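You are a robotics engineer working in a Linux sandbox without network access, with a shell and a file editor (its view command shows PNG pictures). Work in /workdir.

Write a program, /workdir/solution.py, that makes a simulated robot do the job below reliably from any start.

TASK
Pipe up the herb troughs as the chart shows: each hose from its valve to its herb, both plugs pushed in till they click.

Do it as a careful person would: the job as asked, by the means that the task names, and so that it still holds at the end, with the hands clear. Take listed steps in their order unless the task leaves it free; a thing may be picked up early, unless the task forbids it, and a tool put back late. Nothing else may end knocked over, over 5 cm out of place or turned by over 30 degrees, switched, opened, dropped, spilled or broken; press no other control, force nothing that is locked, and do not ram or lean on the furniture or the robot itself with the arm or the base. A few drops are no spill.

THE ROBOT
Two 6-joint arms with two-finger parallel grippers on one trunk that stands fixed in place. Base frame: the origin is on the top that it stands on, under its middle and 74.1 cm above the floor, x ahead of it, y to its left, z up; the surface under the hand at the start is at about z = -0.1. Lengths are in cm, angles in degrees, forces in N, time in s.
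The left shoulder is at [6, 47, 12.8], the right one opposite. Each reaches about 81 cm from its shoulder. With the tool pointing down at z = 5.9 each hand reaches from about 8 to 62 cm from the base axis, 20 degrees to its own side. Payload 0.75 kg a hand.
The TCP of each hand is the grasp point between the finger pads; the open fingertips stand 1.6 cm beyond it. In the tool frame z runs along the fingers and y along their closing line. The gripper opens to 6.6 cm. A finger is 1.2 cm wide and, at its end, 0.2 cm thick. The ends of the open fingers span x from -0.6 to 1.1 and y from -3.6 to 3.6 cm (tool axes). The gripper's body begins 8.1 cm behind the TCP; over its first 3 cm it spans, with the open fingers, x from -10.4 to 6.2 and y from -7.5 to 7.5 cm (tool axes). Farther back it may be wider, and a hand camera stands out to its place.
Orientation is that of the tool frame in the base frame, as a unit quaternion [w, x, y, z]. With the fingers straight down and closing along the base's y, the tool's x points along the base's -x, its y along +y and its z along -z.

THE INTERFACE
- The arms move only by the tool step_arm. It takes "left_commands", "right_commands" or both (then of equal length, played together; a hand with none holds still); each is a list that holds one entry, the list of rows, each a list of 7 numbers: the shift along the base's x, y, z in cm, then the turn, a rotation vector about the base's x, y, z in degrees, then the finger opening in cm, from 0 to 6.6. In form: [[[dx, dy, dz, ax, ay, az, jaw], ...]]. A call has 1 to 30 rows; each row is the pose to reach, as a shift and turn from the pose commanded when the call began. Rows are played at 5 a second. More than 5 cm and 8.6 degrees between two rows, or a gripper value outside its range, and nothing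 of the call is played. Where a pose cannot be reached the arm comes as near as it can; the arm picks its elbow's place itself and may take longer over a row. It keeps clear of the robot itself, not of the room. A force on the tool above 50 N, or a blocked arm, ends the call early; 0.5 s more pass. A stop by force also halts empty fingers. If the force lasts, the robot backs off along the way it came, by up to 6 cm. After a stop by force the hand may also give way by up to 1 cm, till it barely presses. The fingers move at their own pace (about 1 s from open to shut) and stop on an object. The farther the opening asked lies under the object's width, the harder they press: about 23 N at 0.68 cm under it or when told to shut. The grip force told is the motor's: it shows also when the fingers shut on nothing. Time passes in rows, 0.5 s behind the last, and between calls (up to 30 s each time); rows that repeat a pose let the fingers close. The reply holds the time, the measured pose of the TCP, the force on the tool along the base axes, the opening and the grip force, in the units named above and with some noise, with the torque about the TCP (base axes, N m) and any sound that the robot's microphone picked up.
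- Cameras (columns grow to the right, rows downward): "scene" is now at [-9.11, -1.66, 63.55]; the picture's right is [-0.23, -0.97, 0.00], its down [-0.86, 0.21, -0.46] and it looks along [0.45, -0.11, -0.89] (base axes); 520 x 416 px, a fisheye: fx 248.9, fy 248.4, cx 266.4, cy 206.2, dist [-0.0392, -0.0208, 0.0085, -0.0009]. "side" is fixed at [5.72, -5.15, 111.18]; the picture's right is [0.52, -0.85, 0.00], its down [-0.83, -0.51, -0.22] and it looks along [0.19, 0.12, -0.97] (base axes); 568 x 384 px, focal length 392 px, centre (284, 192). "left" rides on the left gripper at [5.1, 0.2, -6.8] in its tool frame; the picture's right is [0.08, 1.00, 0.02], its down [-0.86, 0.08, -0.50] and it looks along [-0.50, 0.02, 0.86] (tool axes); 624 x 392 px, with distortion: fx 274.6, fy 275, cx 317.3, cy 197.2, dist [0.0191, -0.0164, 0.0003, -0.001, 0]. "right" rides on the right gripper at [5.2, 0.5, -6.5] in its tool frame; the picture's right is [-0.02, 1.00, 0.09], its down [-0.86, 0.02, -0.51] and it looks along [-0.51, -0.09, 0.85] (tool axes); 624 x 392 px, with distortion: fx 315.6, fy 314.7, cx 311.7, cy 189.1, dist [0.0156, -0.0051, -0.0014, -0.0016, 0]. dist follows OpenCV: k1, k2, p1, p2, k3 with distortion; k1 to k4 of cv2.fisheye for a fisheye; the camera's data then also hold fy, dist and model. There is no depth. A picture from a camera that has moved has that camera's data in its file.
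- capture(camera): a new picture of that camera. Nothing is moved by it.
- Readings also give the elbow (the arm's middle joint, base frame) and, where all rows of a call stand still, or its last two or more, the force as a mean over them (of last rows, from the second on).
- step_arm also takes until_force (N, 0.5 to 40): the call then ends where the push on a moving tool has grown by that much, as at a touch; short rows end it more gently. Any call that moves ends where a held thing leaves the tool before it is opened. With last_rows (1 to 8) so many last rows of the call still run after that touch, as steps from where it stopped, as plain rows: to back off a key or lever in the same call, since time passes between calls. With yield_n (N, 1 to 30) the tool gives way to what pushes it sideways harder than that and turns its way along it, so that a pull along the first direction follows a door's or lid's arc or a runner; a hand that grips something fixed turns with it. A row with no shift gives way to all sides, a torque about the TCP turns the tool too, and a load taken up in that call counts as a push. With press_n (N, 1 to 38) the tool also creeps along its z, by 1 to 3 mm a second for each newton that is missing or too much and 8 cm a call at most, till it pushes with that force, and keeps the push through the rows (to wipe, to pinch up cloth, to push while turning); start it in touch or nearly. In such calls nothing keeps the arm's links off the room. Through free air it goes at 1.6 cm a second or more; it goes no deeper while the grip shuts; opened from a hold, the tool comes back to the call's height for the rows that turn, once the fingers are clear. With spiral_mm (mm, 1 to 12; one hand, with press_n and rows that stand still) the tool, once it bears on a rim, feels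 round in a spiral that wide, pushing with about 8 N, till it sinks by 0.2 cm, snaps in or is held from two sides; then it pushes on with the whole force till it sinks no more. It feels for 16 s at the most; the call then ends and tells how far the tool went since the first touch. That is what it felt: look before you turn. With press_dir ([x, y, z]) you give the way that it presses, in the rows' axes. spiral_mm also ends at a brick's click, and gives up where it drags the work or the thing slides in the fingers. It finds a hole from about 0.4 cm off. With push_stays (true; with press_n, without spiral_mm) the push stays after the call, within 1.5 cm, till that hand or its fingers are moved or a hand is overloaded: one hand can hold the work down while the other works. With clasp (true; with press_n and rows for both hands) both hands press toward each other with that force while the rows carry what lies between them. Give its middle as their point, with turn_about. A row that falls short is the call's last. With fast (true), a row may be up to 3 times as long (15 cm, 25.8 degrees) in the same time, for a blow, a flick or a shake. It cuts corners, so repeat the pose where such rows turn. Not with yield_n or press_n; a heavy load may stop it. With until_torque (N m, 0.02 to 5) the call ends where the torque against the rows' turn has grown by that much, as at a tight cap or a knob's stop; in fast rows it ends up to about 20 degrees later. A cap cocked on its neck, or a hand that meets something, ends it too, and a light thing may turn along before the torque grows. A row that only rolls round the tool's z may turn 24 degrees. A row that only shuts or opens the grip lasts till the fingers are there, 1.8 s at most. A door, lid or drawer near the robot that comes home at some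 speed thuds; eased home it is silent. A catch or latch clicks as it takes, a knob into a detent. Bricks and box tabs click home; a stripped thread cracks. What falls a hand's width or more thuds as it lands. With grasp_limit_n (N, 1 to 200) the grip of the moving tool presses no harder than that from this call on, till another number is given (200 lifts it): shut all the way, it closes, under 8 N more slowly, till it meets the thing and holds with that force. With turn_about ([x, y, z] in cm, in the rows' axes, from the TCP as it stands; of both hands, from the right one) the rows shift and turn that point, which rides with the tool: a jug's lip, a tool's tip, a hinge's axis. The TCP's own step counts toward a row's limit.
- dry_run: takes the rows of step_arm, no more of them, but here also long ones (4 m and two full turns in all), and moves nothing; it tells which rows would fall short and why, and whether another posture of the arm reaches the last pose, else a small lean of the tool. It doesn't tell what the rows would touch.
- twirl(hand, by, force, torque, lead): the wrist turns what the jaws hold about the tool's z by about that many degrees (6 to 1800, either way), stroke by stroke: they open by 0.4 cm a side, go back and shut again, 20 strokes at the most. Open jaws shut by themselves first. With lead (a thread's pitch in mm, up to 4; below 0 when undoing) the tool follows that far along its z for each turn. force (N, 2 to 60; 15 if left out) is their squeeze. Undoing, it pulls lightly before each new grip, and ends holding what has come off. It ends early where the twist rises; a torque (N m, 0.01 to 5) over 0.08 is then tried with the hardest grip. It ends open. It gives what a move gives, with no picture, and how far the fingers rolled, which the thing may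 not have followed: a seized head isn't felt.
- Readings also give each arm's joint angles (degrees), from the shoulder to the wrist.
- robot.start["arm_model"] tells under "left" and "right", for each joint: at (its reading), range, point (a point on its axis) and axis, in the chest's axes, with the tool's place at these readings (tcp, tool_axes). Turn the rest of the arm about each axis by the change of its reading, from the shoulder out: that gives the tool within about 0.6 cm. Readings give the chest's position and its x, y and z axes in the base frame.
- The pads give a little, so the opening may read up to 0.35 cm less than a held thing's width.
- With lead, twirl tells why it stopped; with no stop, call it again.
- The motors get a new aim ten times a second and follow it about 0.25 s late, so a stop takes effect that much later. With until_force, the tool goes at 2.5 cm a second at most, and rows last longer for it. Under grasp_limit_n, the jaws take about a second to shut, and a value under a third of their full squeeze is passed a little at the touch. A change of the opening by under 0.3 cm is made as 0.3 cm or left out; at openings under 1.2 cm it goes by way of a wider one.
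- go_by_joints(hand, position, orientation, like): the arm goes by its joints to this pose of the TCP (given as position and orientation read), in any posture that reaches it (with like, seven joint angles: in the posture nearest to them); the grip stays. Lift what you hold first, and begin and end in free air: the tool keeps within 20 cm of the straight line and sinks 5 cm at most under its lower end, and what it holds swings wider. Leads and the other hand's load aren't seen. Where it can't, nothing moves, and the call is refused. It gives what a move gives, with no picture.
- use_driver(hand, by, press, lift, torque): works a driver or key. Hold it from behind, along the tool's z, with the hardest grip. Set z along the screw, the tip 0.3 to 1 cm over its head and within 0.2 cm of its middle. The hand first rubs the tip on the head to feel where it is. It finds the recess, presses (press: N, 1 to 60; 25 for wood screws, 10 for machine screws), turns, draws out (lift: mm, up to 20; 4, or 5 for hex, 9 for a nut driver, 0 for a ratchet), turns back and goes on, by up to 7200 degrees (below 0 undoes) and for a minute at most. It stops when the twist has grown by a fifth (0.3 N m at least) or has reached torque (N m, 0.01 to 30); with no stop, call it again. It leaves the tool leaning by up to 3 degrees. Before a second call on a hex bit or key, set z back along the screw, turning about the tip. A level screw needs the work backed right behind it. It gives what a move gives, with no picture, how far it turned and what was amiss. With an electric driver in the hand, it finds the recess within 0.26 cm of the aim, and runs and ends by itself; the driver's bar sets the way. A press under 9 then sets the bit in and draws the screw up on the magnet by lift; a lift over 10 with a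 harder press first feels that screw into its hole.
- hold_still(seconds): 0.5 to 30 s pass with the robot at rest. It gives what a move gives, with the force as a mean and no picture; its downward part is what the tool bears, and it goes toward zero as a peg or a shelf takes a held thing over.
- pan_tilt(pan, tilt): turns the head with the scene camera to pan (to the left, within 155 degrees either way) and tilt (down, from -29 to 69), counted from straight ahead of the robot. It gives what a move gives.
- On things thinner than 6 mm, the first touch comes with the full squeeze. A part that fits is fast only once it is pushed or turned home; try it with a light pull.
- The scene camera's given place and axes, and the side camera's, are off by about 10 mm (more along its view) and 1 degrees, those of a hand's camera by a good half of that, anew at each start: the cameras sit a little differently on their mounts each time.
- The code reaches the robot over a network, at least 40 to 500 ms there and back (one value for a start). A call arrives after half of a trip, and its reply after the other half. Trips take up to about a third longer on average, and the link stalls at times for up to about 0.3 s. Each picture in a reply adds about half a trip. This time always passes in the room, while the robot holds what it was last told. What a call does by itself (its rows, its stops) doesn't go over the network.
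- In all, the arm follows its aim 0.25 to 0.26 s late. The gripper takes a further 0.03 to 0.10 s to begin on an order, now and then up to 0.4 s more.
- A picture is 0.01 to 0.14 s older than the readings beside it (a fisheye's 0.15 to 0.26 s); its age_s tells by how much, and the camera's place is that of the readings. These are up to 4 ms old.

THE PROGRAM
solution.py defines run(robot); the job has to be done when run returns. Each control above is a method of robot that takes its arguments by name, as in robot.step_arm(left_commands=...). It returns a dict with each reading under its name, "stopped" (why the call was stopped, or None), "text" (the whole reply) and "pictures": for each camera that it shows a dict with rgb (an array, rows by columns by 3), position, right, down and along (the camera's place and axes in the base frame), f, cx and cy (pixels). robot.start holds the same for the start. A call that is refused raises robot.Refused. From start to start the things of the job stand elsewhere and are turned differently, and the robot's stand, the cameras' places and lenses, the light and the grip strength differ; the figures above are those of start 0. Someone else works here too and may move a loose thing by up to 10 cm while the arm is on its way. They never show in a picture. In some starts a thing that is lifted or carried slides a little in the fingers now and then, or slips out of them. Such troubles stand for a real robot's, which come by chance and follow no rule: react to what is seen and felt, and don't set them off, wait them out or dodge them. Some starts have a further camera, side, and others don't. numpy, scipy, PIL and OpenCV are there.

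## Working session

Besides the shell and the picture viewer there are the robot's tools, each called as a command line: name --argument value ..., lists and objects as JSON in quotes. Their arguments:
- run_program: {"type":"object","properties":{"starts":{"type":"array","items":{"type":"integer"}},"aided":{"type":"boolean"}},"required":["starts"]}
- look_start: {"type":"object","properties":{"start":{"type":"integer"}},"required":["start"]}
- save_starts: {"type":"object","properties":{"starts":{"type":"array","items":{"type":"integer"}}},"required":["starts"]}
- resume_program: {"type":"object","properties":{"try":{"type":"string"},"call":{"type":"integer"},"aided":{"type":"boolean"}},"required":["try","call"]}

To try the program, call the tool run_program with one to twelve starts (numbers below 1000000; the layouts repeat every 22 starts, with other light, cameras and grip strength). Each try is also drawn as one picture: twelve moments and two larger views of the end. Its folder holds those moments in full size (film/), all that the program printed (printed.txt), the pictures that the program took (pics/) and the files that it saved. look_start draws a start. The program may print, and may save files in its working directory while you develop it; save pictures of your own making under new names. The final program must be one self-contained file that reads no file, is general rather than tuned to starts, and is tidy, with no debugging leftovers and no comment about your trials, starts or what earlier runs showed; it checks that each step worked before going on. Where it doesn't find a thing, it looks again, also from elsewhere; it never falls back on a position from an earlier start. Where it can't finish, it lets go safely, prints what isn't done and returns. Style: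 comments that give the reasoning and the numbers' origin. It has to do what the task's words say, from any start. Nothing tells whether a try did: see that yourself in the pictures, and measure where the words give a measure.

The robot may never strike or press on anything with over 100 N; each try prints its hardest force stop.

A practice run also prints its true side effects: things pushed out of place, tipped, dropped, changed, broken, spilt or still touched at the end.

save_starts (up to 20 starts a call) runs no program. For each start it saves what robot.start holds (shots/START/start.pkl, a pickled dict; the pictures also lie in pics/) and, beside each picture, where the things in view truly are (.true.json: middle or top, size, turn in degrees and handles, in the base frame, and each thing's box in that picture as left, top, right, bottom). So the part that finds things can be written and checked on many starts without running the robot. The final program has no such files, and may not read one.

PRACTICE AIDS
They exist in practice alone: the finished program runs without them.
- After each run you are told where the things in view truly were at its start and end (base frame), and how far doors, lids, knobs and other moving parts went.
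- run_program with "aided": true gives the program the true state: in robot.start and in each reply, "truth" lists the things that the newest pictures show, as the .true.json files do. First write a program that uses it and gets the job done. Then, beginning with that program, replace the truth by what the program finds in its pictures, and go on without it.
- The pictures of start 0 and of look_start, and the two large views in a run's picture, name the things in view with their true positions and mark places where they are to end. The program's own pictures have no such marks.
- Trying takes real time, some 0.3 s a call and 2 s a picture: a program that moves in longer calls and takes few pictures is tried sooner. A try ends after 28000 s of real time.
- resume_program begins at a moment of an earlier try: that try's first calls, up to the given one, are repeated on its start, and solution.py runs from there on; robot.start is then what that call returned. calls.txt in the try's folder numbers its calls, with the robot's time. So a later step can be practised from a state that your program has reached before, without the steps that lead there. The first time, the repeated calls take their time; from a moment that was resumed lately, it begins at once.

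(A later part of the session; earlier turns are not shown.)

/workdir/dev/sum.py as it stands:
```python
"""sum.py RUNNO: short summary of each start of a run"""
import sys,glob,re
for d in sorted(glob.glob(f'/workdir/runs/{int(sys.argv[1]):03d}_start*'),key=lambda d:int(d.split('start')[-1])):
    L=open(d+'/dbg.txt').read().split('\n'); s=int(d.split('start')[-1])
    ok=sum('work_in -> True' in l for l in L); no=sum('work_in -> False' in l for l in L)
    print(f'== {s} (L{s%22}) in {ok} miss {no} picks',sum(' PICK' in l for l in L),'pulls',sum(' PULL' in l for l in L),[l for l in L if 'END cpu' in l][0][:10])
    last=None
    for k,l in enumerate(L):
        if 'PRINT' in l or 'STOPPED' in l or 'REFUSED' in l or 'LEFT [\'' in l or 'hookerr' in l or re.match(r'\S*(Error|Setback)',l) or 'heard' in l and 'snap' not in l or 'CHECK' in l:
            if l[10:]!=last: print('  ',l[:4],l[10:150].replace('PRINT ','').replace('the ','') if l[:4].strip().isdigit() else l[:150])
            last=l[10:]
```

run_program --starts '[91,92,94,95,96,97,99,101,103,115,127,129]' --aided true

```text
start 91: the program ran to its end; ended at 1324 s after 723 calls; force stops 0; side effects: none; picture: runs/049_start91/film.png
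truly, at the start (base frame, cm): drip hose with red plugs middle [25.8, 34.1, 0.1]; red hose plug middle [38.0, 33.7, 0.4], turned -116.0 degrees; red hose plug middle [36.1, 28.8, 0.4], turned -90.0 degrees; drip hose with blue plugs middle [21.4, -1.7, 0.1]; blue hose plug middle [30.2, 7.6, 0.4], turned -67.0 degrees; blue hose plug middle [34.3, -1.9, 0.4], turned -67.0 degrees; drip hose with yellow plugs middle [29.8, 2.5, 0.4]; yellow hose plug middle [41.9, 7.6, 0.4], turned -97.0 degrees; yellow hose plug middle [40.6, -2.8, 0.4], turned -97.0 degrees; drip hose with white plugs middle [25.3, -18.6, 0.1]; white hose plug middle [36.0, -12.3, 0.4], turned -85.0 degrees; white hose plug middle [37.7, -21.4, 0.4], turned -79.0 degrees; drip hose with orange plugs middle [28.8, -39.1, 0.1]; orange hose plug middle [39.1, -32.1, 0.4], turned -74.0 degrees; orange hose plug middle [40.4, -37.7, 0.4], turned -60.0 degrees; long herb trough middle [51.1, -26.8, 6.3], turned -99.0 degrees
truly, at the end (base frame, cm): drip hose with red plugs middle [32.4, 14.0, 1.9]; red hose plug middle [40.0, 24.4, 4.2], turned -102.0 degrees; red hose plug middle [45.7, 6.3, 4.3], turned -76.0 degrees; drip hose with blue plugs middle [38.5, 15.3, 4.1]; blue hose plug middle [42.0, 32.7, 4.2], turned -103.0 degrees; blue hose plug middle [47.9, -0.9, 4.3], turned -77.0 degrees; drip hose with yellow plugs middle [35.9, -9.3, 2.0]; yellow hose plug middle [46.8, 2.6, 4.2], turned -74.0 degrees; yellow hose plug middle [46.4, -18.4, 4.3], turned -100.0 degrees; drip hose with white plugs middle [36.4, -15.0, 1.8]; white hose plug middle [48.9, -4.7, 4.2], turned -74.0 degrees; white hose plug middle [45.2, -25.9, 4.2], turned -100.0 degrees; drip hose with orange plugs middle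 [36.8, -20.2, 2.5]; orange hose plug middle [50.0, -8.4, 4.2], turned -74.0 degrees; orange hose plug middle [44.1, -33.4, 4.3], turned -101.0 degrees; short herb trough middle [46.9, 27.2, 6.0], turned -104.0 degrees

start 92: the program ran to its end; ended at 1345 s after 716 calls; force stops 0; side effects: none; picture: runs/049_start92/film.png
truly, at the start (base frame, cm): drip hose with red plugs middle [19.3, 29.5, -0.3]; red hose plug middle [27.5, 41.3, 0.1], turned -62.0 degrees; red hose plug middle [32.7, 25.9, 0.1], turned -70.0 degrees; drip hose with blue plugs middle [20.5, 10.1, -0.1]; blue hose plug middle [32.6, 10.6, 0.1], turned -115.0 degrees; blue hose plug middle [31.0, 3.4, 0.1], turned -97.0 degrees; drip hose with yellow plugs middle [24.9, 0.8, -0.3]; yellow hose plug middle [36.5, 6.4, 0.1], turned -88.0 degrees; yellow hose plug middle [36.9, -4.0, 0.1], turned -88.0 degrees; drip hose with white plugs middle [24.0, -22.6, -0.3]; white hose plug middle [27.3, -9.7, 0.1], turned -44.0 degrees; white hose plug middle [38.0, -20.1, 0.1], turned -59.0 degrees; drip hose with orange plugs middle [28.0, -35.1, -0.3]; orange hose plug middle [40.2, -30.3, 0.1], turned -96.0 degrees; orange hose plug middle [39.3, -39.1, 0.1], turned -81.0 degrees; short herb trough middle [48.3, 25.0, 5.7], turned -63.0 degrees
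truly, at the end (base frame, cm): drip hose with red plugs middle [33.1, 10.3, 1.7]; red hose plug middle [44.9, 18.5, 3.9], turned -64.0 degrees; red hose plug middle [43.8, 5.0, 3.9], turned -85.0 degrees; drip hose with blue plugs middle [33.5, 9.8, 1.7]; blue hose plug middle [41.0, 26.1, 3.9], turned -62.0 degrees; blue hose plug middle [44.4, -2.5, 4.0], turned -87.0 degrees; drip hose with yellow plugs middle [35.6, -10.1, 1.8]; yellow hose plug middle [44.1, 1.2, 3.9], turned -84.0 degrees; yellow hose plug middle [48.4, -20.8, 3.9], turned -106.0 degrees; drip hose with white plugs middle [34.9, -17.6, 1.7]; white hose plug middle [44.7, -6.4, 3.9], turned -84.0 degrees; white hose plug middle [46.4, -28.2, 3.9], turned -106.0 degrees; drip hose with orange plugs middle [34.4, -22.3, 1.8]; orange hose plug middle [45.1, -10.2, 3.9], turned -84.0 degrees; orange hose plug middle [44.3, -35.5, 3.9], turned -107.0 degrees; long herb trough middle [52.2, -29.8, 6.0], turned -105.0 degrees

start 94: the program ran to its end; ended at 1426 s after 702 calls; force stops 0; side effects: none; picture: runs/049_start94/film.png
truly, at the start (base frame, cm): drip hose with red plugs middle [31.5, 31.2, -0.4]; red hose plug middle [44.2, 38.9, 0.0], turned -78.0 degrees; red hose plug middle [42.0, 23.8, 0.0], turned -81.0 degrees; drip hose with blue plugs middle [22.1, 9.8, -0.2]; blue hose plug middle [33.7, 16.2, 0.0], turned -74.0 degrees; blue hose plug middle [32.1, 6.2, 0.2], turned -103.0 degrees; drip hose with yellow plugs middle [31.4, 4.9, -0.3]; yellow hose plug middle [44.1, 6.9, 0.0], turned -105.0 degrees; yellow hose plug middle [41.5, -3.1, 0.0], turned -105.0 degrees; drip hose with white plugs middle [27.0, -20.2, -0.4]; white hose plug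 middle [32.1, -8.2, 0.0], turned -36.0 degrees; white hose plug middle [40.0, -17.3, 0.0], turned -65.0 degrees; drip hose with orange plugs middle [24.7, -41.1, -0.4]; orange hose plug middle [23.5, -29.4, 0.0], turned -3.0 degrees; orange hose plug middle [30.8, -29.9, 0.0], turned -3.0 degrees; valve block middle [52.5, -0.2, 4.1], turned -95.0 degrees
truly, at the end (base frame, cm): drip hose with red plugs middle [36.8, 18.0, 1.6]; red hose plug middle [48.1, 22.5, 3.9], turned -115.0 degrees; red hose plug middle [47.2, 8.0, 3.9], turned -95.0 degrees; drip hose with blue plugs middle [41.3, 16.7, 2.8]; blue hose plug middle [51.8, 30.3, 3.9], turned -114.0 degrees; blue hose plug middle [46.6, 0.4, 3.9], turned -97.0 degrees; drip hose with yellow plugs middle [44.7, -7.8, 1.4]; yellow hose plug middle [46.8, 4.1, 3.9], turned -93.0 degrees; yellow hose plug middle [58.6, -20.8, 3.9], turned -149.0 degrees; drip hose with white plugs middle [39.5, -12.8, 1.5]; white hose plug middle [51.9, -24.7, 3.9], turned -150.0 degrees; drip hose with orange plugs middle [35.9, -14.1, 1.5]; orange hose plug middle [45.1, -28.3, 3.9], turned -151.0 degrees; long herb trough middle [54.8, -29.9, 6.0], turned -151.0 degrees; short herb trough middle [55.5, 23.8, 5.7], turned -115.0 degrees

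start 95: the program ran to its end; ended at 1422 s after 741 calls; force stops 0; side effects: none; picture: runs/049_start95/film.png
truly, at the start (base frame, cm): drip hose with red plugs middle [22.6, 17.3, 0.3]; red hose plug middle [33.5, 24.0, 0.5], turned -82.0 degrees; red hose plug middle [34.9, 13.2, 0.5], turned -85.0 degrees; drip hose with blue plugs middle [26.1, 7.9, 0.3]; blue hose plug middle [37.4, 15.9, 0.5], turned -75.0 degrees; blue hose plug middle [37.7, 4.5, 0.6], turned -76.0 degrees; drip hose with yellow plugs middle [31.6, -3.8, 0.2]; yellow hose plug middle [44.2, -1.0, 0.5], turned -101.0 degrees; yellow hose plug middle [42.1, -11.2, 0.5], turned -101.0 degrees; drip hose with white plugs middle [21.7, -0.7, 0.5]; white hose plug middle [30.2, 10.0, 0.6], turned -74.0 degrees; white hose plug middle [35.3, -4.8, 0.6], turned -76.0 degrees; drip hose with orange plugs middle [25.3, -26.5, 0.2]; orange hose plug middle [33.4, -15.0, 0.5], turned -54.0 degrees; orange hose plug middle [37.5, -26.6, 0.5], turned -60.0 degrees; long herb trough middle [52.7, -18.5, 6.3], turned -103.0 degrees
truly, at the end (base frame, cm): drip hose with red plugs middle [37.0, 16.7, 3.5]; red hose plug middle [42.5, 28.5, 4.3], turned -114.0 degrees; red hose plug middle [48.5, 14.3, 4.3], turned -81.0 degrees; drip hose with blue plugs middle [39.8, 21.8, 1.9]; blue hose plug middle [46.3, 35.9, 4.3], turned -115.0 degrees; blue hose plug middle [49.3, 7.1, 4.3], turned -86.0 degrees; drip hose with yellow plugs middle [38.0, 0.9, 1.9]; yellow hose plug middle [49.0, 10.7, 4.3], turned -83.0 degrees; yellow hose plug middle [48.7, -9.9, 4.3], turned -104.0 degrees; drip hose with white plugs middle [39.7, -2.2, 3.2]; white hose plug middle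 [49.7, 3.4, 4.3], turned -86.0 degrees; white hose plug middle [47.0, -17.1, 4.2], turned -104.0 degrees; drip hose with orange plugs middle [37.5, -11.1, 2.1]; orange hose plug middle [50.2, -0.4, 4.3], turned -82.0 degrees; orange hose plug middle [45.4, -24.4, 4.3], turned -105.0 degrees; short herb trough middle [49.6, 29.6, 6.0], turned -117.0 degrees

start 96: the program ran to its end; ended at 1770 s after 783 calls; force stops 0; side effects: none; picture: runs/049_start96/film.png
truly, at the start (base frame, cm): drip hose with red plugs middle [36.7, 38.7, -0.4]; red hose plug middle [47.6, 44.7, 0.0], turned -88.0 degrees; drip hose with blue plugs middle [26.5, 19.7, -0.2]; blue hose plug middle [39.5, 19.7, 0.0], turned -113.0 degrees; blue hose plug middle [35.6, 11.6, 0.0], turned -105.0 degrees; drip hose with yellow plugs middle [27.3, 12.4, -0.4]; yellow hose plug middle [40.2, 12.8, 0.0], turned -112.0 degrees; yellow hose plug middle [36.3, 3.2, 0.0], turned -112.0 degrees; drip hose with white plugs middle [24.0, -15.3, -0.2]; white hose plug middle [33.8, -6.9, 0.0], turned -76.0 degrees; white hose plug middle [37.3, -19.9, 0.0], turned -90.0 degrees; drip hose with orange plugs middle [24.9, -28.3, -0.4]; orange hose plug middle [32.5, -15.5, 0.0], turned -46.0 degrees; orange hose plug middle [38.5, -33.4, 0.0], turned -86.0 degrees; short herb trough middle [52.7, 22.4, 5.7], turned -89.0 degrees; valve block middle [51.4, -0.4, 4.0], turned -86.0 degrees
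truly, at the end (base frame, cm): drip hose with red plugs middle [34.4, 12.8, 1.6]; red hose plug middle [46.7, 17.9, 3.9], turned -89.0 degrees; drip hose with blue plugs middle [36.1, 12.3, 2.1]; blue hose plug middle [46.5, 26.5, 3.9], turned -86.0 degrees; drip hose with yellow plugs middle [36.6, -8.5, 1.9]; yellow hose plug middle [49.1, -20.3, 3.9], turned -111.0 degrees; drip hose with white plugs middle [35.4, -15.3, 1.6]; white hose plug middle [45.6, -4.5, 3.9], turned -85.0 degrees; white hose plug middle [46.4, -27.5, 3.9], turned -111.0 degrees; drip hose with orange plugs middle [34.8, -20.2, 1.5]; orange hose plug middle [45.9, -8.3, 3.9], turned -85.0 degrees; orange hose plug middle [43.7, -34.6, 3.9], turned -112.0 degrees; long herb trough middle [52.0, -29.7, 5.9], turned -111.0 degrees; short herb trough middle [52.7, 22.4, 5.7], turned -88.0 degrees

start 97: the program ran to its end; ended at 1628 s after 866 calls; force stops 0; side effects: none; picture: runs/049_start97/film.png
truly, at the start (base frame, cm): drip hose with red plugs middle [35.8, 40.5, -0.5]; red hose plug middle [50.0, 41.9, -0.1], turned -111.0 degrees; red hose plug middle [39.6, 25.8, -0.1], turned -146.0 degrees; drip hose with blue plugs middle [20.0, 19.1, -0.5]; blue hose plug middle [31.8, 20.6, -0.1], turned -112.0 degrees; blue hose plug middle [30.7, 11.5, -0.1], turned -102.0 degrees; drip hose with yellow plugs middle [32.6, 1.8, -0.4]; yellow hose plug middle [46.1, -1.1, -0.1], turned -136.0 degrees; yellow hose plug middle [37.2, -10.2, -0.1], turned -124.0 degrees; drip hose with white plugs middle [25.6, -8.9, -0.5]; white hose plug middle [35.9, -14.8, -0.1], turned -148.0 degrees; white hose plug middle [31.0, -20.2, -0.1], turned -129.0 degrees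; drip hose with orange plugs middle [21.4, -32.7, -0.5]; orange hose plug middle [34.6, -34.1, -0.1], turned -115.0 degrees; orange hose plug middle [29.8, -40.2, -0.1], turned -100.0 degrees; short herb trough middle [53.3, 23.0, 5.3], turned -81.0 degrees
truly, at the end (base frame, cm): drip hose with red plugs middle [39.2, 7.4, 1.4]; red hose plug middle [48.2, 18.1, 3.6], turned -81.0 degrees; red hose plug middle [51.3, 2.8, 3.6], turned -78.0 degrees; drip hose with blue plugs middle [41.7, 9.6, 2.6]; blue hose plug middle [47.0, 26.3, 3.6], turned -80.0 degrees; blue hose plug middle [52.9, -4.4, 3.6], turned -77.0 degrees; drip hose with yellow plugs middle [38.4, -14.1, 1.3]; yellow hose plug middle [52.1, -0.8, 3.6], turned -77.0 degrees; yellow hose plug middle [43.0, -26.9, 3.6], turned -72.0 degrees; drip hose with white plugs middle [40.4, -21.4, 1.9]; white hose plug middle [53.7, -8.1, 3.6], turned -75.0 degrees; white hose plug middle [45.5, -33.8, 3.6], turned -72.0 degrees; drip hose with orange plugs middle [42.4, -26.5, 3.1]; orange hose plug middle [54.5, -11.7, 3.6], turned -75.0 degrees; orange hose plug middle [48.1, -40.7, 3.6], turned -72.0 degrees; long herb trough middle [51.0, -31.8, 5.6], turned -70.0 degrees

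start 99: the program ran to its end; ended at 2073 s after 1278 calls; force stops 0; side effects: none; picture: runs/049_start99/film.png
truly, at the start (base frame, cm): drip hose with red plugs middle [26.7, 37.5, -0.3]; red hose plug middle [40.4, 40.6, -0.1], turned -96.0 degrees; red hose plug middle [35.5, 32.1, 0.0], turned -90.0 degrees; drip hose with blue plugs middle [28.0, 25.9, -0.3]; blue hose plug middle [40.2, 23.5, -0.1], turned -127.0 degrees; blue hose plug middle [34.9, 14.5, -0.1], turned -126.0 degrees; drip hose with yellow plugs middle [25.3, -6.2, -0.5]; yellow hose plug middle [37.2, -1.2, -0.1], turned -91.0 degrees; yellow hose plug middle [37.0, -11.6, -0.1], turned -91.0 degrees; drip hose with white plugs middle [21.4, -2.9, -0.3]; white hose plug middle [33.6, 2.7, -0.1], turned -89.0 degrees; white hose plug middle [32.8, -8.2, -0.1], turned -87.0 degrees; drip hose with orange plugs middle [18.4, -22.9, -0.5]; orange hose plug middle [32.1, -19.8, -0.1], turned -97.0 degrees; orange hose plug middle [27.4, -31.8, -0.1], turned -107.0 degrees; valve block middle [49.7, 2.1, 4.0], turned -114.0 degrees
truly, at the end (base frame, cm): drip hose with red plugs middle [34.8, 17.1, 1.6]; red hose plug middle [44.5, 22.7, 3.9], turned -88.0 degrees; red hose plug middle [47.3, 11.7, 3.8], turned -112.0 degrees; drip hose with blue plugs middle [34.4, 19.0, 1.5]; blue hose plug middle [44.3, 31.4, 3.8], turned -87.0 degrees; blue hose plug middle [44.2, 4.6, 3.8], turned -115.0 degrees; drip hose with yellow plugs middle [30.3, -24.5, 0.8]; yellow hose plug middle [31.3, -12.2, 0.0], turned -79.0 degrees; yellow hose plug middle [45.0, -22.5, 3.8], turned -41.0 degrees; drip hose with white plugs middle [40.3, -14.8, 2.0]; white hose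 plug middle [42.5, 0.9, 3.8], turned -112.0 degrees; white hose plug middle [51.0, -27.5, 3.8], turned -41.0 degrees; drip hose with orange plugs middle [44.0, -19.4, 3.9]; orange hose plug middle [41.0, -2.6, 3.9], turned -114.0 degrees; orange hose plug middle [57.1, -32.4, 3.9], turned -42.0 degrees; short herb trough middle [50.6, 27.2, 5.7], turned -89.0 degrees

start 101: the program ran to its end; ended at 1474 s after 803 calls; force stops 0; side effects: none; picture: runs/049_start101/film.png
truly, at the start (base frame, cm): drip hose with red plugs middle [10.7, 23.2, -0.4]; red hose plug middle [23.7, 28.9, 0.0], turned -82.0 degrees; red hose plug middle [20.9, 16.6, 0.0], turned -84.0 degrees; drip hose with blue plugs middle [12.8, 2.8, -0.4]; blue hose plug middle [21.2, 14.6, 0.0], turned -65.0 degrees; blue hose plug middle [26.3, -3.0, 0.0], turned -81.0 degrees; drip hose with yellow plugs middle [20.5, 0.9, -0.2]; yellow hose plug middle [35.8, 0.0, 0.0], turned -103.0 degrees; yellow hose plug middle [21.9, -13.1, 0.0], turned -134.0 degrees; drip hose with white plugs middle [19.4, -11.9, -0.4]; white hose plug middle [30.9, -6.1, 0.0], turned -87.0 degrees; white hose plug middle [31.4, -16.5, 0.0], turned -87.0 degrees; drip hose with orange plugs middle [22.2, -25.9, -0.4]; orange hose plug middle [31.4, -30.3, 0.0], turned -146.0 degrees; orange hose plug middle [30.9, -36.1, 0.0], turned -122.0 degrees; short herb trough middle [43.6, 27.3, 5.6], turned -92.0 degrees
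truly, at the end (base frame, cm): drip hose with red plugs middle [25.6, 18.4, 1.5]; red hose plug middle [37.5, 23.3, 3.8], turned -92.0 degrees; red hose plug middle [36.5, 12.3, 3.8], turned -82.0 degrees; drip hose with blue plugs middle [28.0, 18.0, 2.5]; blue hose plug middle [37.8, 31.7, 3.8], turned -90.0 degrees; blue hose plug middle [37.7, 4.9, 3.8], turned -83.0 degrees; drip hose with yellow plugs middle [31.5, -9.0, 1.6]; yellow hose plug middle [37.2, 8.4, 3.8], turned -79.0 degrees; yellow hose plug middle [39.5, -22.4, 3.8], turned -39.0 degrees; drip hose with white plugs middle [34.5, -16.2, 2.3]; white hose plug middle [38.3, 1.0, 3.8], turned -79.0 degrees; white hose plug middle [45.6, -26.9, 3.8], turned -39.0 degrees; drip hose with orange plugs middle [38.8, -20.6, 3.8]; orange hose plug middle [38.8, -2.8, 3.8], turned -79.0 degrees; orange hose plug middle [51.6, -31.6, 3.8], turned -38.0 degrees; short herb trough middle [43.6, 27.3, 5.6], turned -92.0 degrees

start 103: the program ran to its end; ended at 2352 s after 1269 calls; force stops 0; side effects: none; picture: runs/049_start103/film.png
truly, at the start (base frame, cm): drip hose with red plugs middle [12.7, 23.4, 0.3]; red hose plug middle [20.6, 34.6, 0.5], turned -56.0 degrees; red hose plug middle [25.3, 23.4, 0.6], turned -64.0 degrees; drip hose with blue plugs middle [23.2, 23.7, 0.2]; blue hose plug middle [34.3, 30.1, 0.5], turned -84.0 degrees; blue hose plug middle [35.4, 19.8, 0.5], turned -84.0 degrees; drip hose with yellow plugs middle [23.8, 11.6, 0.2]; yellow hose plug middle [36.7, 12.1, 0.5], turned -113.0 degrees; yellow hose plug middle [33.4, 4.7, 0.5], turned -97.0 degrees; drip hose with white plugs middle [21.5, -14.2, 0.2]; white hose plug middle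 [31.0, -5.3, 0.5], turned -69.0 degrees; white hose plug middle [33.6, -14.2, 0.5], turned -64.0 degrees; drip hose with orange plugs middle [26.8, -36.7, 0.2]; orange hose plug middle [33.7, -29.3, 0.5], turned -69.0 degrees; orange hose plug middle [37.5, -29.5, 0.5], turned -40.0 degrees; valve block middle [49.5, 9.6, 4.4], turned -52.0 degrees
truly, at the end (base frame, cm): drip hose with red plugs middle [34.7, 14.6, 2.3]; red hose plug middle [48.5, 23.7, 4.2], turned -40.0 degrees; red hose plug middle [39.9, 11.5, 4.2], turned -51.0 degrees; drip hose with blue plugs middle [34.5, 12.5, 2.1]; blue hose plug middle [41.9, 28.8, 4.2], turned -38.0 degrees; blue hose plug middle [44.6, 5.7, 4.3], turned -53.0 degrees; drip hose with yellow plugs middle [32.5, -7.7, 1.4]; yellow hose plug middle [42.2, 8.5, 4.2], turned -50.0 degrees; yellow hose plug middle [39.0, -16.9, 4.3], turned -57.0 degrees; drip hose with white plugs middle [35.8, -12.5, 2.4]; white hose plug middle [46.9, 2.8, 4.3], turned -52.0 degrees; white hose plug middle [42.7, -23.2, 4.2], turned -61.0 degrees; drip hose with orange plugs middle [39.4, -17.3, 3.2]; orange hose plug middle [49.3, -0.1, 4.3], turned -50.0 degrees; orange hose plug middle [46.5, -29.6, 4.3], turned -61.0 degrees; short herb trough middle [48.8, 30.9, 6.0], turned -38.0 degrees

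start 115: the program ran to its end; ended at 1614 s after 807 calls; force stops 0; side effects: none; picture: runs/049_start115/film.png
truly, at the start (base frame, cm): drip hose with red plugs middle [28.1, 27.2, 0.2]; red hose plug middle [39.2, 33.9, 0.6], turned -68.0 degrees; red hose plug middle [38.5, 28.5, 0.6], turned -50.0 degrees; drip hose with blue plugs middle [24.0, 13.7, 0.2]; blue hose plug middle [34.6, 19.4, 0.6], turned -93.0 degrees; blue hose plug middle [36.6, 11.3, 0.6], turned -75.0 degrees; drip hose with yellow plugs middle [26.1, -5.9, 0.2]; yellow hose plug middle [36.8, 2.2, 0.6], turned -77.0 degrees; yellow hose plug middle [38.5, -10.1, 0.6], turned -84.0 degrees; drip hose with white plugs middle [22.7, -23.8, 0.2]; white hose plug middle [32.0, -14.9, 0.6], turned -71.0 degrees; white hose plug middle [35.8, -25.1, 0.6], turned -74.0 degrees; drip hose with orange plugs middle [31.7, -34.7, 0.2]; orange hose plug middle [43.4, -40.2, 0.6], turned -95.0 degrees; short herb trough middle [48.6, 24.0, 6.3], turned -84.0 degrees; valve block middle [51.4, 1.7, 4.6], turned -85.0 degrees
truly, at the end (base frame, cm): drip hose with red plugs middle [32.8, 13.5, 2.2]; red hose plug middle [42.9, 19.0, 4.4], turned -84.0 degrees; red hose plug middle [45.7, 8.9, 4.4], turned -88.0 degrees; drip hose with blue plugs middle [34.1, 13.4, 2.7]; blue hose plug middle [42.1, 27.6, 4.4], turned -83.0 degrees; blue hose plug middle [45.8, 1.3, 4.5], turned -91.0 degrees; drip hose with yellow plugs middle [34.8, -10.1, 2.1]; yellow hose plug middle [45.8, 5.0, 4.5], turned -87.0 degrees; yellow hose plug middle [39.2, -23.5, 4.4], turned -50.0 degrees; drip hose with white plugs middle [36.2, -17.4, 3.0]; white hose plug middle [45.9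, -2.7, 4.5], turned -87.0 degrees; white hose plug middle [44.3, -29.2, 4.5], turned -50.0 degrees; drip hose with orange plugs middle [39.7, -22.9, 2.4]; orange hose plug middle [46.0, -6.5, 4.5], turned -87.0 degrees; orange hose plug middle [49.5, -34.8, 4.5], turned -51.0 degrees; long herb trough middle [48.8, -25.2, 6.5], turned -48.0 degrees

start 127: the program ran to its end; ended at 1676 s after 758 calls; force stops 0; side effects: none; picture: runs/049_start127/film.png
truly, at the start (base frame, cm): drip hose with red plugs middle [28.3, 36.8, 0.2]; red hose plug middle [39.3, 34.3, 0.5], turned -132.0 degrees; red hose plug middle [37.6, 28.2, 0.5], turned -112.0 degrees; drip hose with blue plugs middle [30.2, 14.6, 0.2]; blue hose plug middle [36.6, 25.9, 0.5], turned -59.0 degrees; blue hose plug middle [44.7, 12.9, 0.5], turned -78.0 degrees; drip hose with yellow plugs middle [26.6, -2.3, 0.2]; yellow hose plug middle [34.9, 7.6, 0.5], turned -64.0 degrees; yellow hose plug middle [39.4, -1.8, 0.5], turned -64.0 degrees; drip hose with white plugs middle [20.5, -4.3, 0.3]; white hose plug middle [32.9, -1.2, 0.6], turned -98.0 degrees; white hose plug middle [30.9, -12.6, 0.5], turned -109.0 degrees; drip hose with orange plugs middle [18.2, -15.6, 0.2]; orange hose plug middle [29.6, -15.1, 0.5], turned -119.0 degrees; orange hose plug middle [28.9, -23.4, 0.5], turned -104.0 degrees; long herb trough middle [44.3, -24.7, 6.3], turned -88.0 degrees
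truly, at the end (base frame, cm): drip hose with red plugs middle [42.9, 16.0, 2.2]; red hose plug middle [45.5, 22.4, 4.3], turned -110.0 degrees; red hose plug middle [59.0, 9.6, 4.3], turned -133.0 degrees; drip hose with blue plugs middle [42.1, 18.7, 1.9]; blue hose plug middle [48.4, 30.2, 4.3], turned -109.0 degrees; blue hose plug middle [53.8, 4.4, 4.3], turned -136.0 degrees; drip hose with yellow plugs middle [40.5, -1.8, 2.8]; yellow hose plug middle [56.4, 6.9, 4.3], turned -132.0 degrees; yellow hose plug middle [38.2, -17.4, 4.3], turned -90.0 degrees; drip hose with white plugs middle [37.5, -8.4, 3.1]; white hose plug middle [51.1, 1.7, 4.3], turned -132.0 degrees; white hose plug middle [38.4, -24.8, 4.3], turned -91.0 degrees; drip hose with orange plugs middle [37.6, -14.6, 3.1]; orange hose plug middle [48.5, -1.1, 4.3], turned -132.0 degrees; orange hose plug middle [38.7, -32.3, 4.3], turned -90.0 degrees; long herb trough middle [44.3, -24.7, 6.3], turned -88.0 degrees

start 129: the program ran to its end; ended at 1664 s after 849 calls; force stops 0; side effects: none; picture: runs/049_start129/film.png
truly, at the start (base frame, cm): drip hose with red plugs middle [24.2, 28.1, 0.0]; red hose plug middle [36.4, 35.7, 0.4], turned -77.0 degrees; red hose plug middle [35.4, 22.4, 0.4], turned -85.0 degrees; drip hose with blue plugs middle [32.3, 5.3, 0.0]; blue hose plug middle [43.1, 10.8, 0.4], turned -82.0 degrees; blue hose plug middle [45.0, 1.4, 0.4], turned -89.0 degrees; drip hose with yellow plugs middle [28.1, -5.1, 0.0]; yellow hose plug middle [40.0, 0.0, 0.4], turned -88.0 degrees; yellow hose plug middle [39.8, -10.4, 0.4], turned -91.0 degrees; drip hose with white plugs middle [23.0, -9.6, 0.2]; white hose plug middle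 [33.6, -4.7, 0.4], turned -96.0 degrees; white hose plug middle [35.8, -14.3, 0.4], turned -90.0 degrees; drip hose with orange plugs middle [24.0, -30.7, 0.0]; orange hose plug middle [35.3, -24.8, 0.4], turned -93.0 degrees; orange hose plug middle [36.1, -38.3, 0.4], turned -100.0 degrees; long herb trough middle [51.0, -23.2, 6.2], turned -110.0 degrees
truly, at the end (base frame, cm): drip hose with red plugs middle [40.6, 10.3, 2.6]; red hose plug middle [49.6, 26.3, 4.2], turned -59.0 degrees; red hose plug middle [48.7, 1.9, 4.3], turned -37.0 degrees; drip hose with blue plugs middle [46.0, 12.7, 3.6]; blue hose plug middle [45.3, 33.6, 4.2], turned -55.0 degrees; blue hose plug middle [54.6, -2.7, 4.2], turned -42.0 degrees; drip hose with yellow plugs middle [39.4, -7.3, 1.8]; yellow hose plug middle [51.6, -0.5, 4.1], turned -39.0 degrees; yellow hose plug middle [48.0, -14.0, 4.2], turned -110.0 degrees; drip hose with white plugs middle [42.5, -10.9, 2.3]; white hose plug middle [57.7, -5.1, 4.2], turned -39.0 degrees; white hose plug middle [45.4, -21.1, 4.2], turned -110.0 degrees; drip hose with orange plugs middle [43.9, -14.5, 3.3]; orange hose plug middle [60.6, -7.4, 4.2], turned -40.0 degrees; orange hose plug middle [42.8, -28.2, 4.2], turned -110.0 degrees; short herb trough middle [52.6, 33.1, 6.0], turned -59.0 degrees
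```

```bash
cd /workdir; python3 dev/sum.py 049 | grep -v "CHECK draw" | cut -c1-260 | head -150
```

```text
== 91 (L3) in 10 miss 0 picks 10 pulls 2  723  1324
    723  All hoses are connected.
== 92 (L4) in 10 miss 0 picks 10 pulls 0  716  1345
    716  All hoses are connected.
== 94 (L6) in 10 miss 0 picks 10 pulls 1  702  1426
    702  All hoses are connected.
== 95 (L7) in 10 miss 0 picks 11 pulls 2  741  1422
    539  white plug at long trough: another hose has got between fingers
    741  All hoses are connected.
== 96 (L8) in 10 miss 0 picks 10 pulls 3  783  1769
    783  All hoses are connected.
== 97 (L9) in 10 miss 0 picks 14 pulls 3  866  1628
    866  All hoses are connected.
== 99 (L11) in 9 miss 0 picks 29 pulls 0 1278  2073
    491     heard thud
    982  CHECK search yellow plug at valve block
   1002     heard thud
   1147  CHECK search yellow plug at valve block
   1167     heard thud
   1278  Not done: yellow plug at valve block
== 101 (L13) in 10 miss 0 picks 10 pulls 2  803  1474
    803  All hoses are connected.
== 103 (L15) in 13 miss 3 picks 17 pulls 3 1269  2352
     50  CHECK shift [  0.   -3.5 -17. ] [  0.   -3.5 -17. ] left 1.00 25
     77  CHECK shifted [-0.02 -0.78  3.83] err [ 0.44 -0.63 -0.33 -0.04] size 0.986/0.977
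    559  red plug at short trough: plug does not go in
    575   CONNECT blue plug at short trough 4.28 CHECK reseat
    628   CONNECT blue plug at short trough 4.28 CHECK reseat
    655   CONNECT blue plug at short trough 4.28 CHECK reseat
    969  white plug at long trough: fingers do not get round plug
   1078  white plug at valve block: another hose has got between fingers
   1130  white plug at valve block: plug is not to be seen in fingers
   1216  CHECK shift [ 0. -0. -0.] [1.28 3.38 8.91] left 1.00 25
   1241  CHECK shifted [ 0.51  0.19 -1.7 ] err [ 0.41 -0.71 -0.05  0.49] size 0.978/0.977
   1269  All hoses are connected.
== 115 (L5) in 10 miss 0 picks 10 pulls 3  807  1613
    400  CHECK shift [0. 0. 0.] [ 3.28  2.47 -8.29] right -1.00 15
    427  CHECK shifted [-0.06 -0.06  4.91] err [-0.79 -0.44 -0.03 -0.89] size 1.014/1.006
    807  All hoses are connected.
== 127 (L17) in 10 miss 0 picks 10 pulls 2  758  1675
     48  CHECK shift [ 0.  -3.5 17. ] [ 0.  -3.5 17. ] right -1.00 25
     75  CHECK shifted [ 0.59 -0.48 -4.19] err [-0.03 -0.36 -0.3  -1.57] size 0.992/0.982
    704  CHECK shift [-0. -0.  0.] [  0.59   3.28 -21.12] right -1.00 25
    730  CHECK shifted [0.43 0.56 0.12] err [ 0.13 -0.2  -0.08 -1.89] size 0.987/0.982
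    758  All hoses are connected.
== 129 (L19) in 10 miss 0 picks 10 pulls 2  849  1663
     50  CHECK shift [ -3.5   3.5 -34. ] [ -3.5   3.5 -34. ] left 1.00 25
     78  CHECK shifted [0.61 0.1  4.68] err [-0.25  0.97 -0.19  1.41] size 1.010/0.997
    795  CHECK shift [-0.  0. -0.] [ 3.69 -3.63 39.39] left 1.00 25
    821  CHECK shifted [ 0.52 -0.5   1.31] err [-0.17  0.96  0.05  1.78] size 1.004/0.997
    849  All hoses are connected.
```

```bash
cd /workdir; cat dev/d.sh; dev/d.sh 99 640 1280 | cut -c1-220 | head -150
```

```text
#!/bin/bash
# d.sh START from to [pattern to drop]
d=$(ls -d /workdir/runs/*_start$1 | tail -1)
awk -v a=$2 -v b=$3 '$1>=a && $1<=b' $d/dbg.txt | grep -v -E "${4:-XXXX}" | sed -E 's/^ *([0-9]+) +[0-9]+ /\1 /; s/ +/ /g; s/ size [0-9.\/]+//; s/\[ /[/g; s/([^0-9])0\./\1./g; s/ fit//; s/ trough| block//; s/pitch/p/; s/yaw/y/' | cut -c1-150
643 p209 Plug ok 1.00/61 z.5 err [-.29 .04 -.02] y -2 p -8/-9
644 shut 1.32
644 gripped 1.32 [.2 . .99 . -20.14]
646 p210 Plug ok .90/63 z.1 held [.2 -. 1. .02 -20.59] err [-.29 .01 .03] y -2 p -9/-9
647 LAY DOWN
659 CANDS p211 ol(27,-32,-20) ov(32,-20,-10) yv(32,-11,30)
659 FETCH the yellow plug at the valve [31.6 -11.13 .04]
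661 p212 Plug ok .99/68 z1.1 err [-.21 .07 -.16] y -2 p -5/-9
661 WAY yellow p212 [. . . .]
661 PICK right yellow [31.77 -10.84 .71 26.3 -4.73] .00 20
663 p213 Plug ok .97/62 z.9 err [-.21 .09 -.11] y -2 p -7/-9
665 p214 Plug ok .98/64 z.4 err [-.23 .09 -.07] y -2 p -8/-9
667 p215 Plug ok 1.00/64 z.4 err [-.27 .08 -.04] y -2 p -8/-9
670 p216 Plug ok .97/61 z.3 err [-.3 .07 -.02] y -2 p -8/-9
671 shut 1.32
671 gripped 1.32 [.4 . 1.05 . -20.44]
673 p217 Plug ok .86/64 z.3 held [.37 -.01 1.01 .15 -20.84] err [-.25 .1 .06] y -3 p -9/-9
674 LAY DOWN
685 CANDS p218 ol(27,-32,-20) ov(32,-20,-10) yv(32,-10,30)
685 FETCH the orange plug at the long [27.45 -32.44 .05]
687 p219 Plug ok .96/68 z.5 err [-.36 -.19 .08] y -1 p 1/0
687 WAY orange p219 [. . . .]
687 PICK right orange [27.09 -32.63 .73 -23.56 1.37] .00 42
689 p220 Plug ok 1.00/61 z.6 err [-.32 -.24 .15] y -0 p 0/0
691 p221 Plug ok .98/59 z.3 err [-.37 -.25 .18] y -0 p 0/0
693 p222 Plug ok 1.00/59 z.4 err [-.43 -.26 .2 ] y -0 p -0/0
696 p223 Plug ok 1.00/59 z.3 err [-.44 -.26 .22] y -0 p -0/0
697 shut 1.32
697 gripped 1.32 [.1 . 1.11 . -42.1 ]
699 p224 Plug ok .95/59 z.3 held [.1 -. 1.11 .54 -42.2 ] err [-.44 -.27 .16] y -0 p -0/0
700 CONNECT the orange plug at the long -7.59 [.11 10. -4. 3. ]
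713 p225 Plug ok .84/58 z.1 held [.09 . 1.13 .52 -42.04] err [-.37 .38 .26] y 0 p 0/0
713 p225 long ok .79/72 z.4 err [-.48 -.11 .06 .18]
713 sight [-4.13 .05 2.72] true [-4.08 -.04 2.69] y 0 p 0
715 p226 Plug ok .90/58 z.6 held [.08 .01 1.13 .75 -41.47] err [-.33 .34 .12] y 0 p 0/0
715 p226 long ok .92/71 z.8 err [-.47 -.1 .05 .23]
715 sight [-3.59 .06 -.19] true [-3.58 -.03 -.21] y 0 p 0
717 p227 Plug ok .86/58 z.1 held [.07 .01 1.13 .81 -41.4 ] err [-.38 .37 .2 ] y 1 p 0/0
717 p227 long ok .89/55 z.5 err [-.48 -.11 .05 .24]
717 sight [-2.29 -.04 .09] true [-2.24 -.13 -.01] y 0 p 0
719 p228 Plug ok .84/58 z.1 held [.07 .01 1.14 .83 -41.48] err [-.43 .37 .18] y 1 p 0/0
719 p228 long ok .91/57 z.5 err [-.49 -.12 .05 .25]
719 sight [-1.29 -.03 .08] true [-1.24 -.11 -.01] y 0 p 0
721 p229 Plug ok .84/58 z.1 held [.07 .01 1.15 .86 -41.54] err [-.41 .36 .19] y 0 p 0/0
721 p229 long ok .86/56 z.6 err [-.49 -.12 .05 .25]
721 sight [-.73 -.08 -.03] true [-.68 -.17 -.11] y 0 p 0
722 work_in roll 10
723 p230 Plug ok .88/58 z.1 held [.06 .01 1.15 .85 -41.4 ] err [-.42 .35 .18] y 0 p 0/0
723 p230 long ok .87/52 z.3 err [-.48 -.13 .05 .26]
723 sight [-.08 -.11 -.02] true [-.04 -.18 -.11] y 0 p 0
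723 twist 8 d.0 2.00
726 p231 Plug ok .88/58 z.0 held [.07 .01 1.15 .87 -41.42] err [-.46 .35 .12] y 1 p 0/0
726 p231 long ok .92/48 z.4 err [-.49 -.18 .05 .31]
726 sight [.2 .04 . ] true [.26 -.08 -.01] y 0 p 0
726 twist -22 d.0 2.00
729 p232 Plug ok .91/58 z.1 held [.06 .01 1.16 .88 -41.38] err [-.43 .4 .1 ] y 0 p -0/0
729 p232 long ok .96/47 z.5 err [-.51 -.22 .05 .28]
729 sight [.41 .08 -.01] true [.4 -.09 -.01] y 0 p 0
729 twist 22 d.0 2.00
732 p233 Plug ok .90/58 z.1 held [.06 .01 1.16 .96 -41.4 ] err [-.46 .41 .08] y 0 p -0/0
732 p233 long ok .98/47 z.3 err [-.51 -.23 .05 .3 ]
732 sight [.54 .09 -.01] true [.54 -.11 -.01] y 0 p 0
732 twist -22 d.0 2.00
735 p234 Plug ok .91/58 z.0 held [.06 .01 1.17 .95 -41.34] err [-.47 .36 .11] y 0 p -0/0
735 p234 long ok .98/47 z.4 err [-.51 -.23 .05 .39]
735 sight [.6 .09 -.01] true [.62 -.05 -.01] y 0 p 0
735 twist 22 d.0 2.00
738 p235 Plug ok .91/58 z.1 held [.06 .01 1.17 1.07 -41.32] err [-.52 .35 .07] y 1 p -0/0
738 p235 long ok .96/47 z.5 err [-.51 -.24 .05 .32]
738 sight [.72 .09 -.02] true [.76 -.07 -.01] y 0 p 0
738 twist -22 d.0 2.00
741 p236 Plug ok .90/58 z.0 held [.06 .01 1.17 1.06 -41.33] err [-.56 .39 .09] y 0 p -0/0
741 p236 long ok 1.00/43 z.3 err [-.53 -.26 .04 .36]
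741 sight [.83 .1 -.02] true [.9 -.08 -.01] y 0 p 0
741 twist 22 d.0 2.00
742 heard snap
744 p237 Plug ok .92/59 z.1 held [.06 .01 1.16 1.07 -41.33] err [-.55 .31 .12] y 0 p -0/0
744 p237 long ok .95/43 z.4 err [-.53 -.28 .04 .46]
744 sight [.92 .1 -.02] true [.98 -.02 -.01] y 0 p 0
744 work_in -> True
750 CANDS p238 ov(30,-20,110) yv(37,-15,40)
750 FETCH the orange plug at the valve [30.36 -20.01 .04]
752 p239 Plug ok .91/70 z.8 err [-.14 .38 .13] y -1 p -3/-2
752 WAY orange p239 [.05 2. 4.25 1. ]
752 PICK right orange [30.18 -19.65 .89 108.16 -3. ] 2.00 35
754 p240 Plug ok .90/60 z.8 err [-.07 .36 .09] y -1 p -5/-2
756 p241 Plug ok .87/61 z.6 err [-.06 .38 .1 ] y -1 p -6/-2
758 p242 Plug ok .88/60 z.6 err [-.1 .38 .13] y -1 p -6/-2
763 p243 Plug ok .92/51 z2.2 err [-.1 .22 .16] y -1 p -7/-2
765 p244 Plug ok .94/49 z2.2 err [-.15 .1 .15] y -2 p -6/-3
767 p245 Plug ok .93/46 z2.4 err [-.16 .07 .16] y -1 p -5/-3
769 p246 Plug ok .91/46 z4.0 err [-.13 -.14 .18] y -3 p -5/-3
770 shut 1.34
770 gripped 1.34 [.17 . 1.24 . -35.01]
772 p247 Plug ok .98/61 z.7 held [.1 -. 1.31 -.54 -33.23] err [-.08 .02 .14] y -1 p -3/-2
773 CONNECT the orange plug at the valve -7.62 [.44 20. -4. 3. ]
780 moveerr r [.48 -.4 -.14] dq [-.52 .15 .16 -.61 .17 .02] q [67. 23. 96. -47. 44. 110.]
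781 moveerr r [1.41 -1.38 -.34] dq [-1.82 .03 .64 -.31 .39 -1.12] q [68. 32. 80. -42. 59. 118.]
782 p248 Plug ok .89/61 z.5 held [.08 -.01 1.34 .21 -32.85] err [-.34 -.16 .15] y -1 p 1/2
782 p248 valve ok .88/114 z1.2 err [-.41 -.3 .06 -.85]
782 sight [-1.97 -.67 2.61] true [-2.17 -.72 2.66] y -1 p 2
783 moveerr r [.93 -.66 .17] dq [-1.05 .06 -.38 -.11 .8 -.32] q [68. 34. 82. -43. 56. 123.]
784 p249 Plug ok .87/61 z.2 held [.07 -.01 1.35 .28 -32.8 ] err [-.13 -.3 .24] y -1 p 1/1
784 p249 valve ok .91/118 z.7 err [-.4 -.31 .05 -.73]
784 sight [-2.43 -.28 .2 ] true [-2.6 -.25 .22] y -1 p 1
786 p250 Plug ok .89/61 z.1 held [.07 -.01 1.35 .29 -32.75] err [-.2 -.27 .18] y -1 p 0/0
786 p250 valve ok .89/118 z.4 err [-.4 -.31 .05 -.74]
786 sight [-2.32 -.03 .03] true [-2.46 -.04 .08] y 0 p 0
787 moveerr r [-.54 .43 .02] dq [.68 -.04 .06 -.05 -.23 .67] q [67. 34. 83. -43. 53. 122.]
788 p251 Plug ok .93/61 z.1 held [.06 -.01 1.36 .23 -32.84] err [-.2 -.23 .25] y -0 p -0/0
788 p251 valve ok .93/122 z.5 err [-.41 -.31 .05 -.74]
788 sight [-1.93 .17 -.03] true [-2.09 .12 -.02] y 0 p 0
789 moveerr r [-.64 .64 .18] dq [.78 -.07 -.34 .46 -.09 .23] q [67. 34. 82. -43. 53. 121.]
790 p252 Plug ok .93/61 z.1 held [.06 -.01 1.37 .22 -32.94] err [-.19 -.29 .21] y -0 p -1/0
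790 p252 valve ok .87/119 z.4 err [-.41 -.32 .05 -.73]
790 sight [-1.58 .33 .11] true [-1.73 .29 .18] y 0 p 0
791 moveerr r [-.68 .64 .07] dq [.88 -.03 -.07 .01 -.33 .46] q [66. 34. 83. -43. 52. 121.]
792 p253 Plug ok .93/61 z.0 held [.06 -.01 1.37 .23 -32.96] err [-.24 -.3 .23] y -1 p -0/0
792 p253 valve ok .90/120 z.3 err [-.41 -.32 .05 -.73]
792 sight [-1.28 .35 .06] true [-1.41 .36 .08] y 1 p 0
794 p254 Plug ok .90/61 z.1 held [.06 -.01 1.37 .23 -32.97] err [-.21 -.3 .2 ] y -1 p 0/0
794 p254 valve ok .93/120 z.4 err [-.41 -.32 .05 -.72]
794 sight [-1.8 -. -.06] true [-1.92 -.02 -.02] y 0 p 0
796 p255 Plug ok .93/61 z.0 held [.06 -.01 1.37 .23 -32.97] err [-.25 -.24 .27] y -0 p -0/0
796 p255 valve ok .91/123 z.4 err [-.41 -.32 .05 -.7 ]
796 sight [-1.54 .16 -.11] true [-1.64 .1 -.12] y 0 p 0
798 p256 Plug ok .95/61 z.1 held [.06 -.01 1.37 .25 -33.02] err [-.23 -.25 .25] y -1 p -0/0
798 p256 valve ok .92/120 z.3 err [-.41 -.32 .05 -.68]
798 sight [-1.22 .21 -.03] true [-1.33 .18 -.02] y 1 p 0
799 moveerr r [-.38 .45 .24] dq [.49 -.14 -.24 .22 -.12 .23] q [66. 34. 83. -43. 52. 121.]
800 p257 Plug ok .97/61 z.1 held [.07 -.01 1.36 .2 -33.05] err [-.24 -.31 .31] y -0 p -0/0
800 p257 valve ok .90/116 z.4 err [-.42 -.32 .05 -.66]
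800 sight [-.94 .25 .21] true [-1.06 .26 .18] y 0 p 0
802 p258 Plug ok .93/61 z.1 held [.07 -.01 1.36 .21 -33.12] err [-.24 -.33 .28] y -1 p 0/0
802 p258 valve ok .88/118 z.5 err [-.41 -.32 .05 -.66]
802 sight [-1.56 -.13 -.08] true [-1.65 -.12 -.12] y 0 p 0
804 p259 Plug ok .95/61 z.0 held [.07 -.01 1.36 .19 -33.17] err [-.25 -.27 .22] y -0 p 0/0
804 p259 valve ok .89/122 z.3 err [-.41 -.32 .05 -.67]
804 sight [-1.29 .05 -.05] true [-1.38 . -.02] y 0 p 0
806 p260 Plug ok .95/61 z.1 held [.07 -.01 1.35 .19 -33.17] err [-.29 -.3 .32] y -0 p -0/0
806 p260 valve ok .91/115 z.3 err [-.41 -.32 .05 -.66]
806 sight [-1. .04 -.08] true [-1.07 .03 -.12] y 0 p 0
807 work_in roll 20
808 p261 Plug ok .92/61 z.1 held [.07 -.01 1.35 .17 -33.19] err [-.29 -.29 .3 ] y -1 p 0/0
808 p261 valve ok .91/111 z.3 err [-.41 -.32 .05 -.69]
808 sight [-.37 .34 .12] true [-.43 .36 .08] y 1 p 0
808 twist 8 d.0 2.00
811 p262 Plug ok .93/61 z.2 held [.08 -.01 1.33 .11 -33.35] err [-.32 -.27 .23] y -1 p -0/0
811 p262 valve ok .90/97 z.3 err [-.43 -.28 .05 -.77]
811 sight [.08 .11 .04] true [.01 .07 .08] y 0 p 0
```

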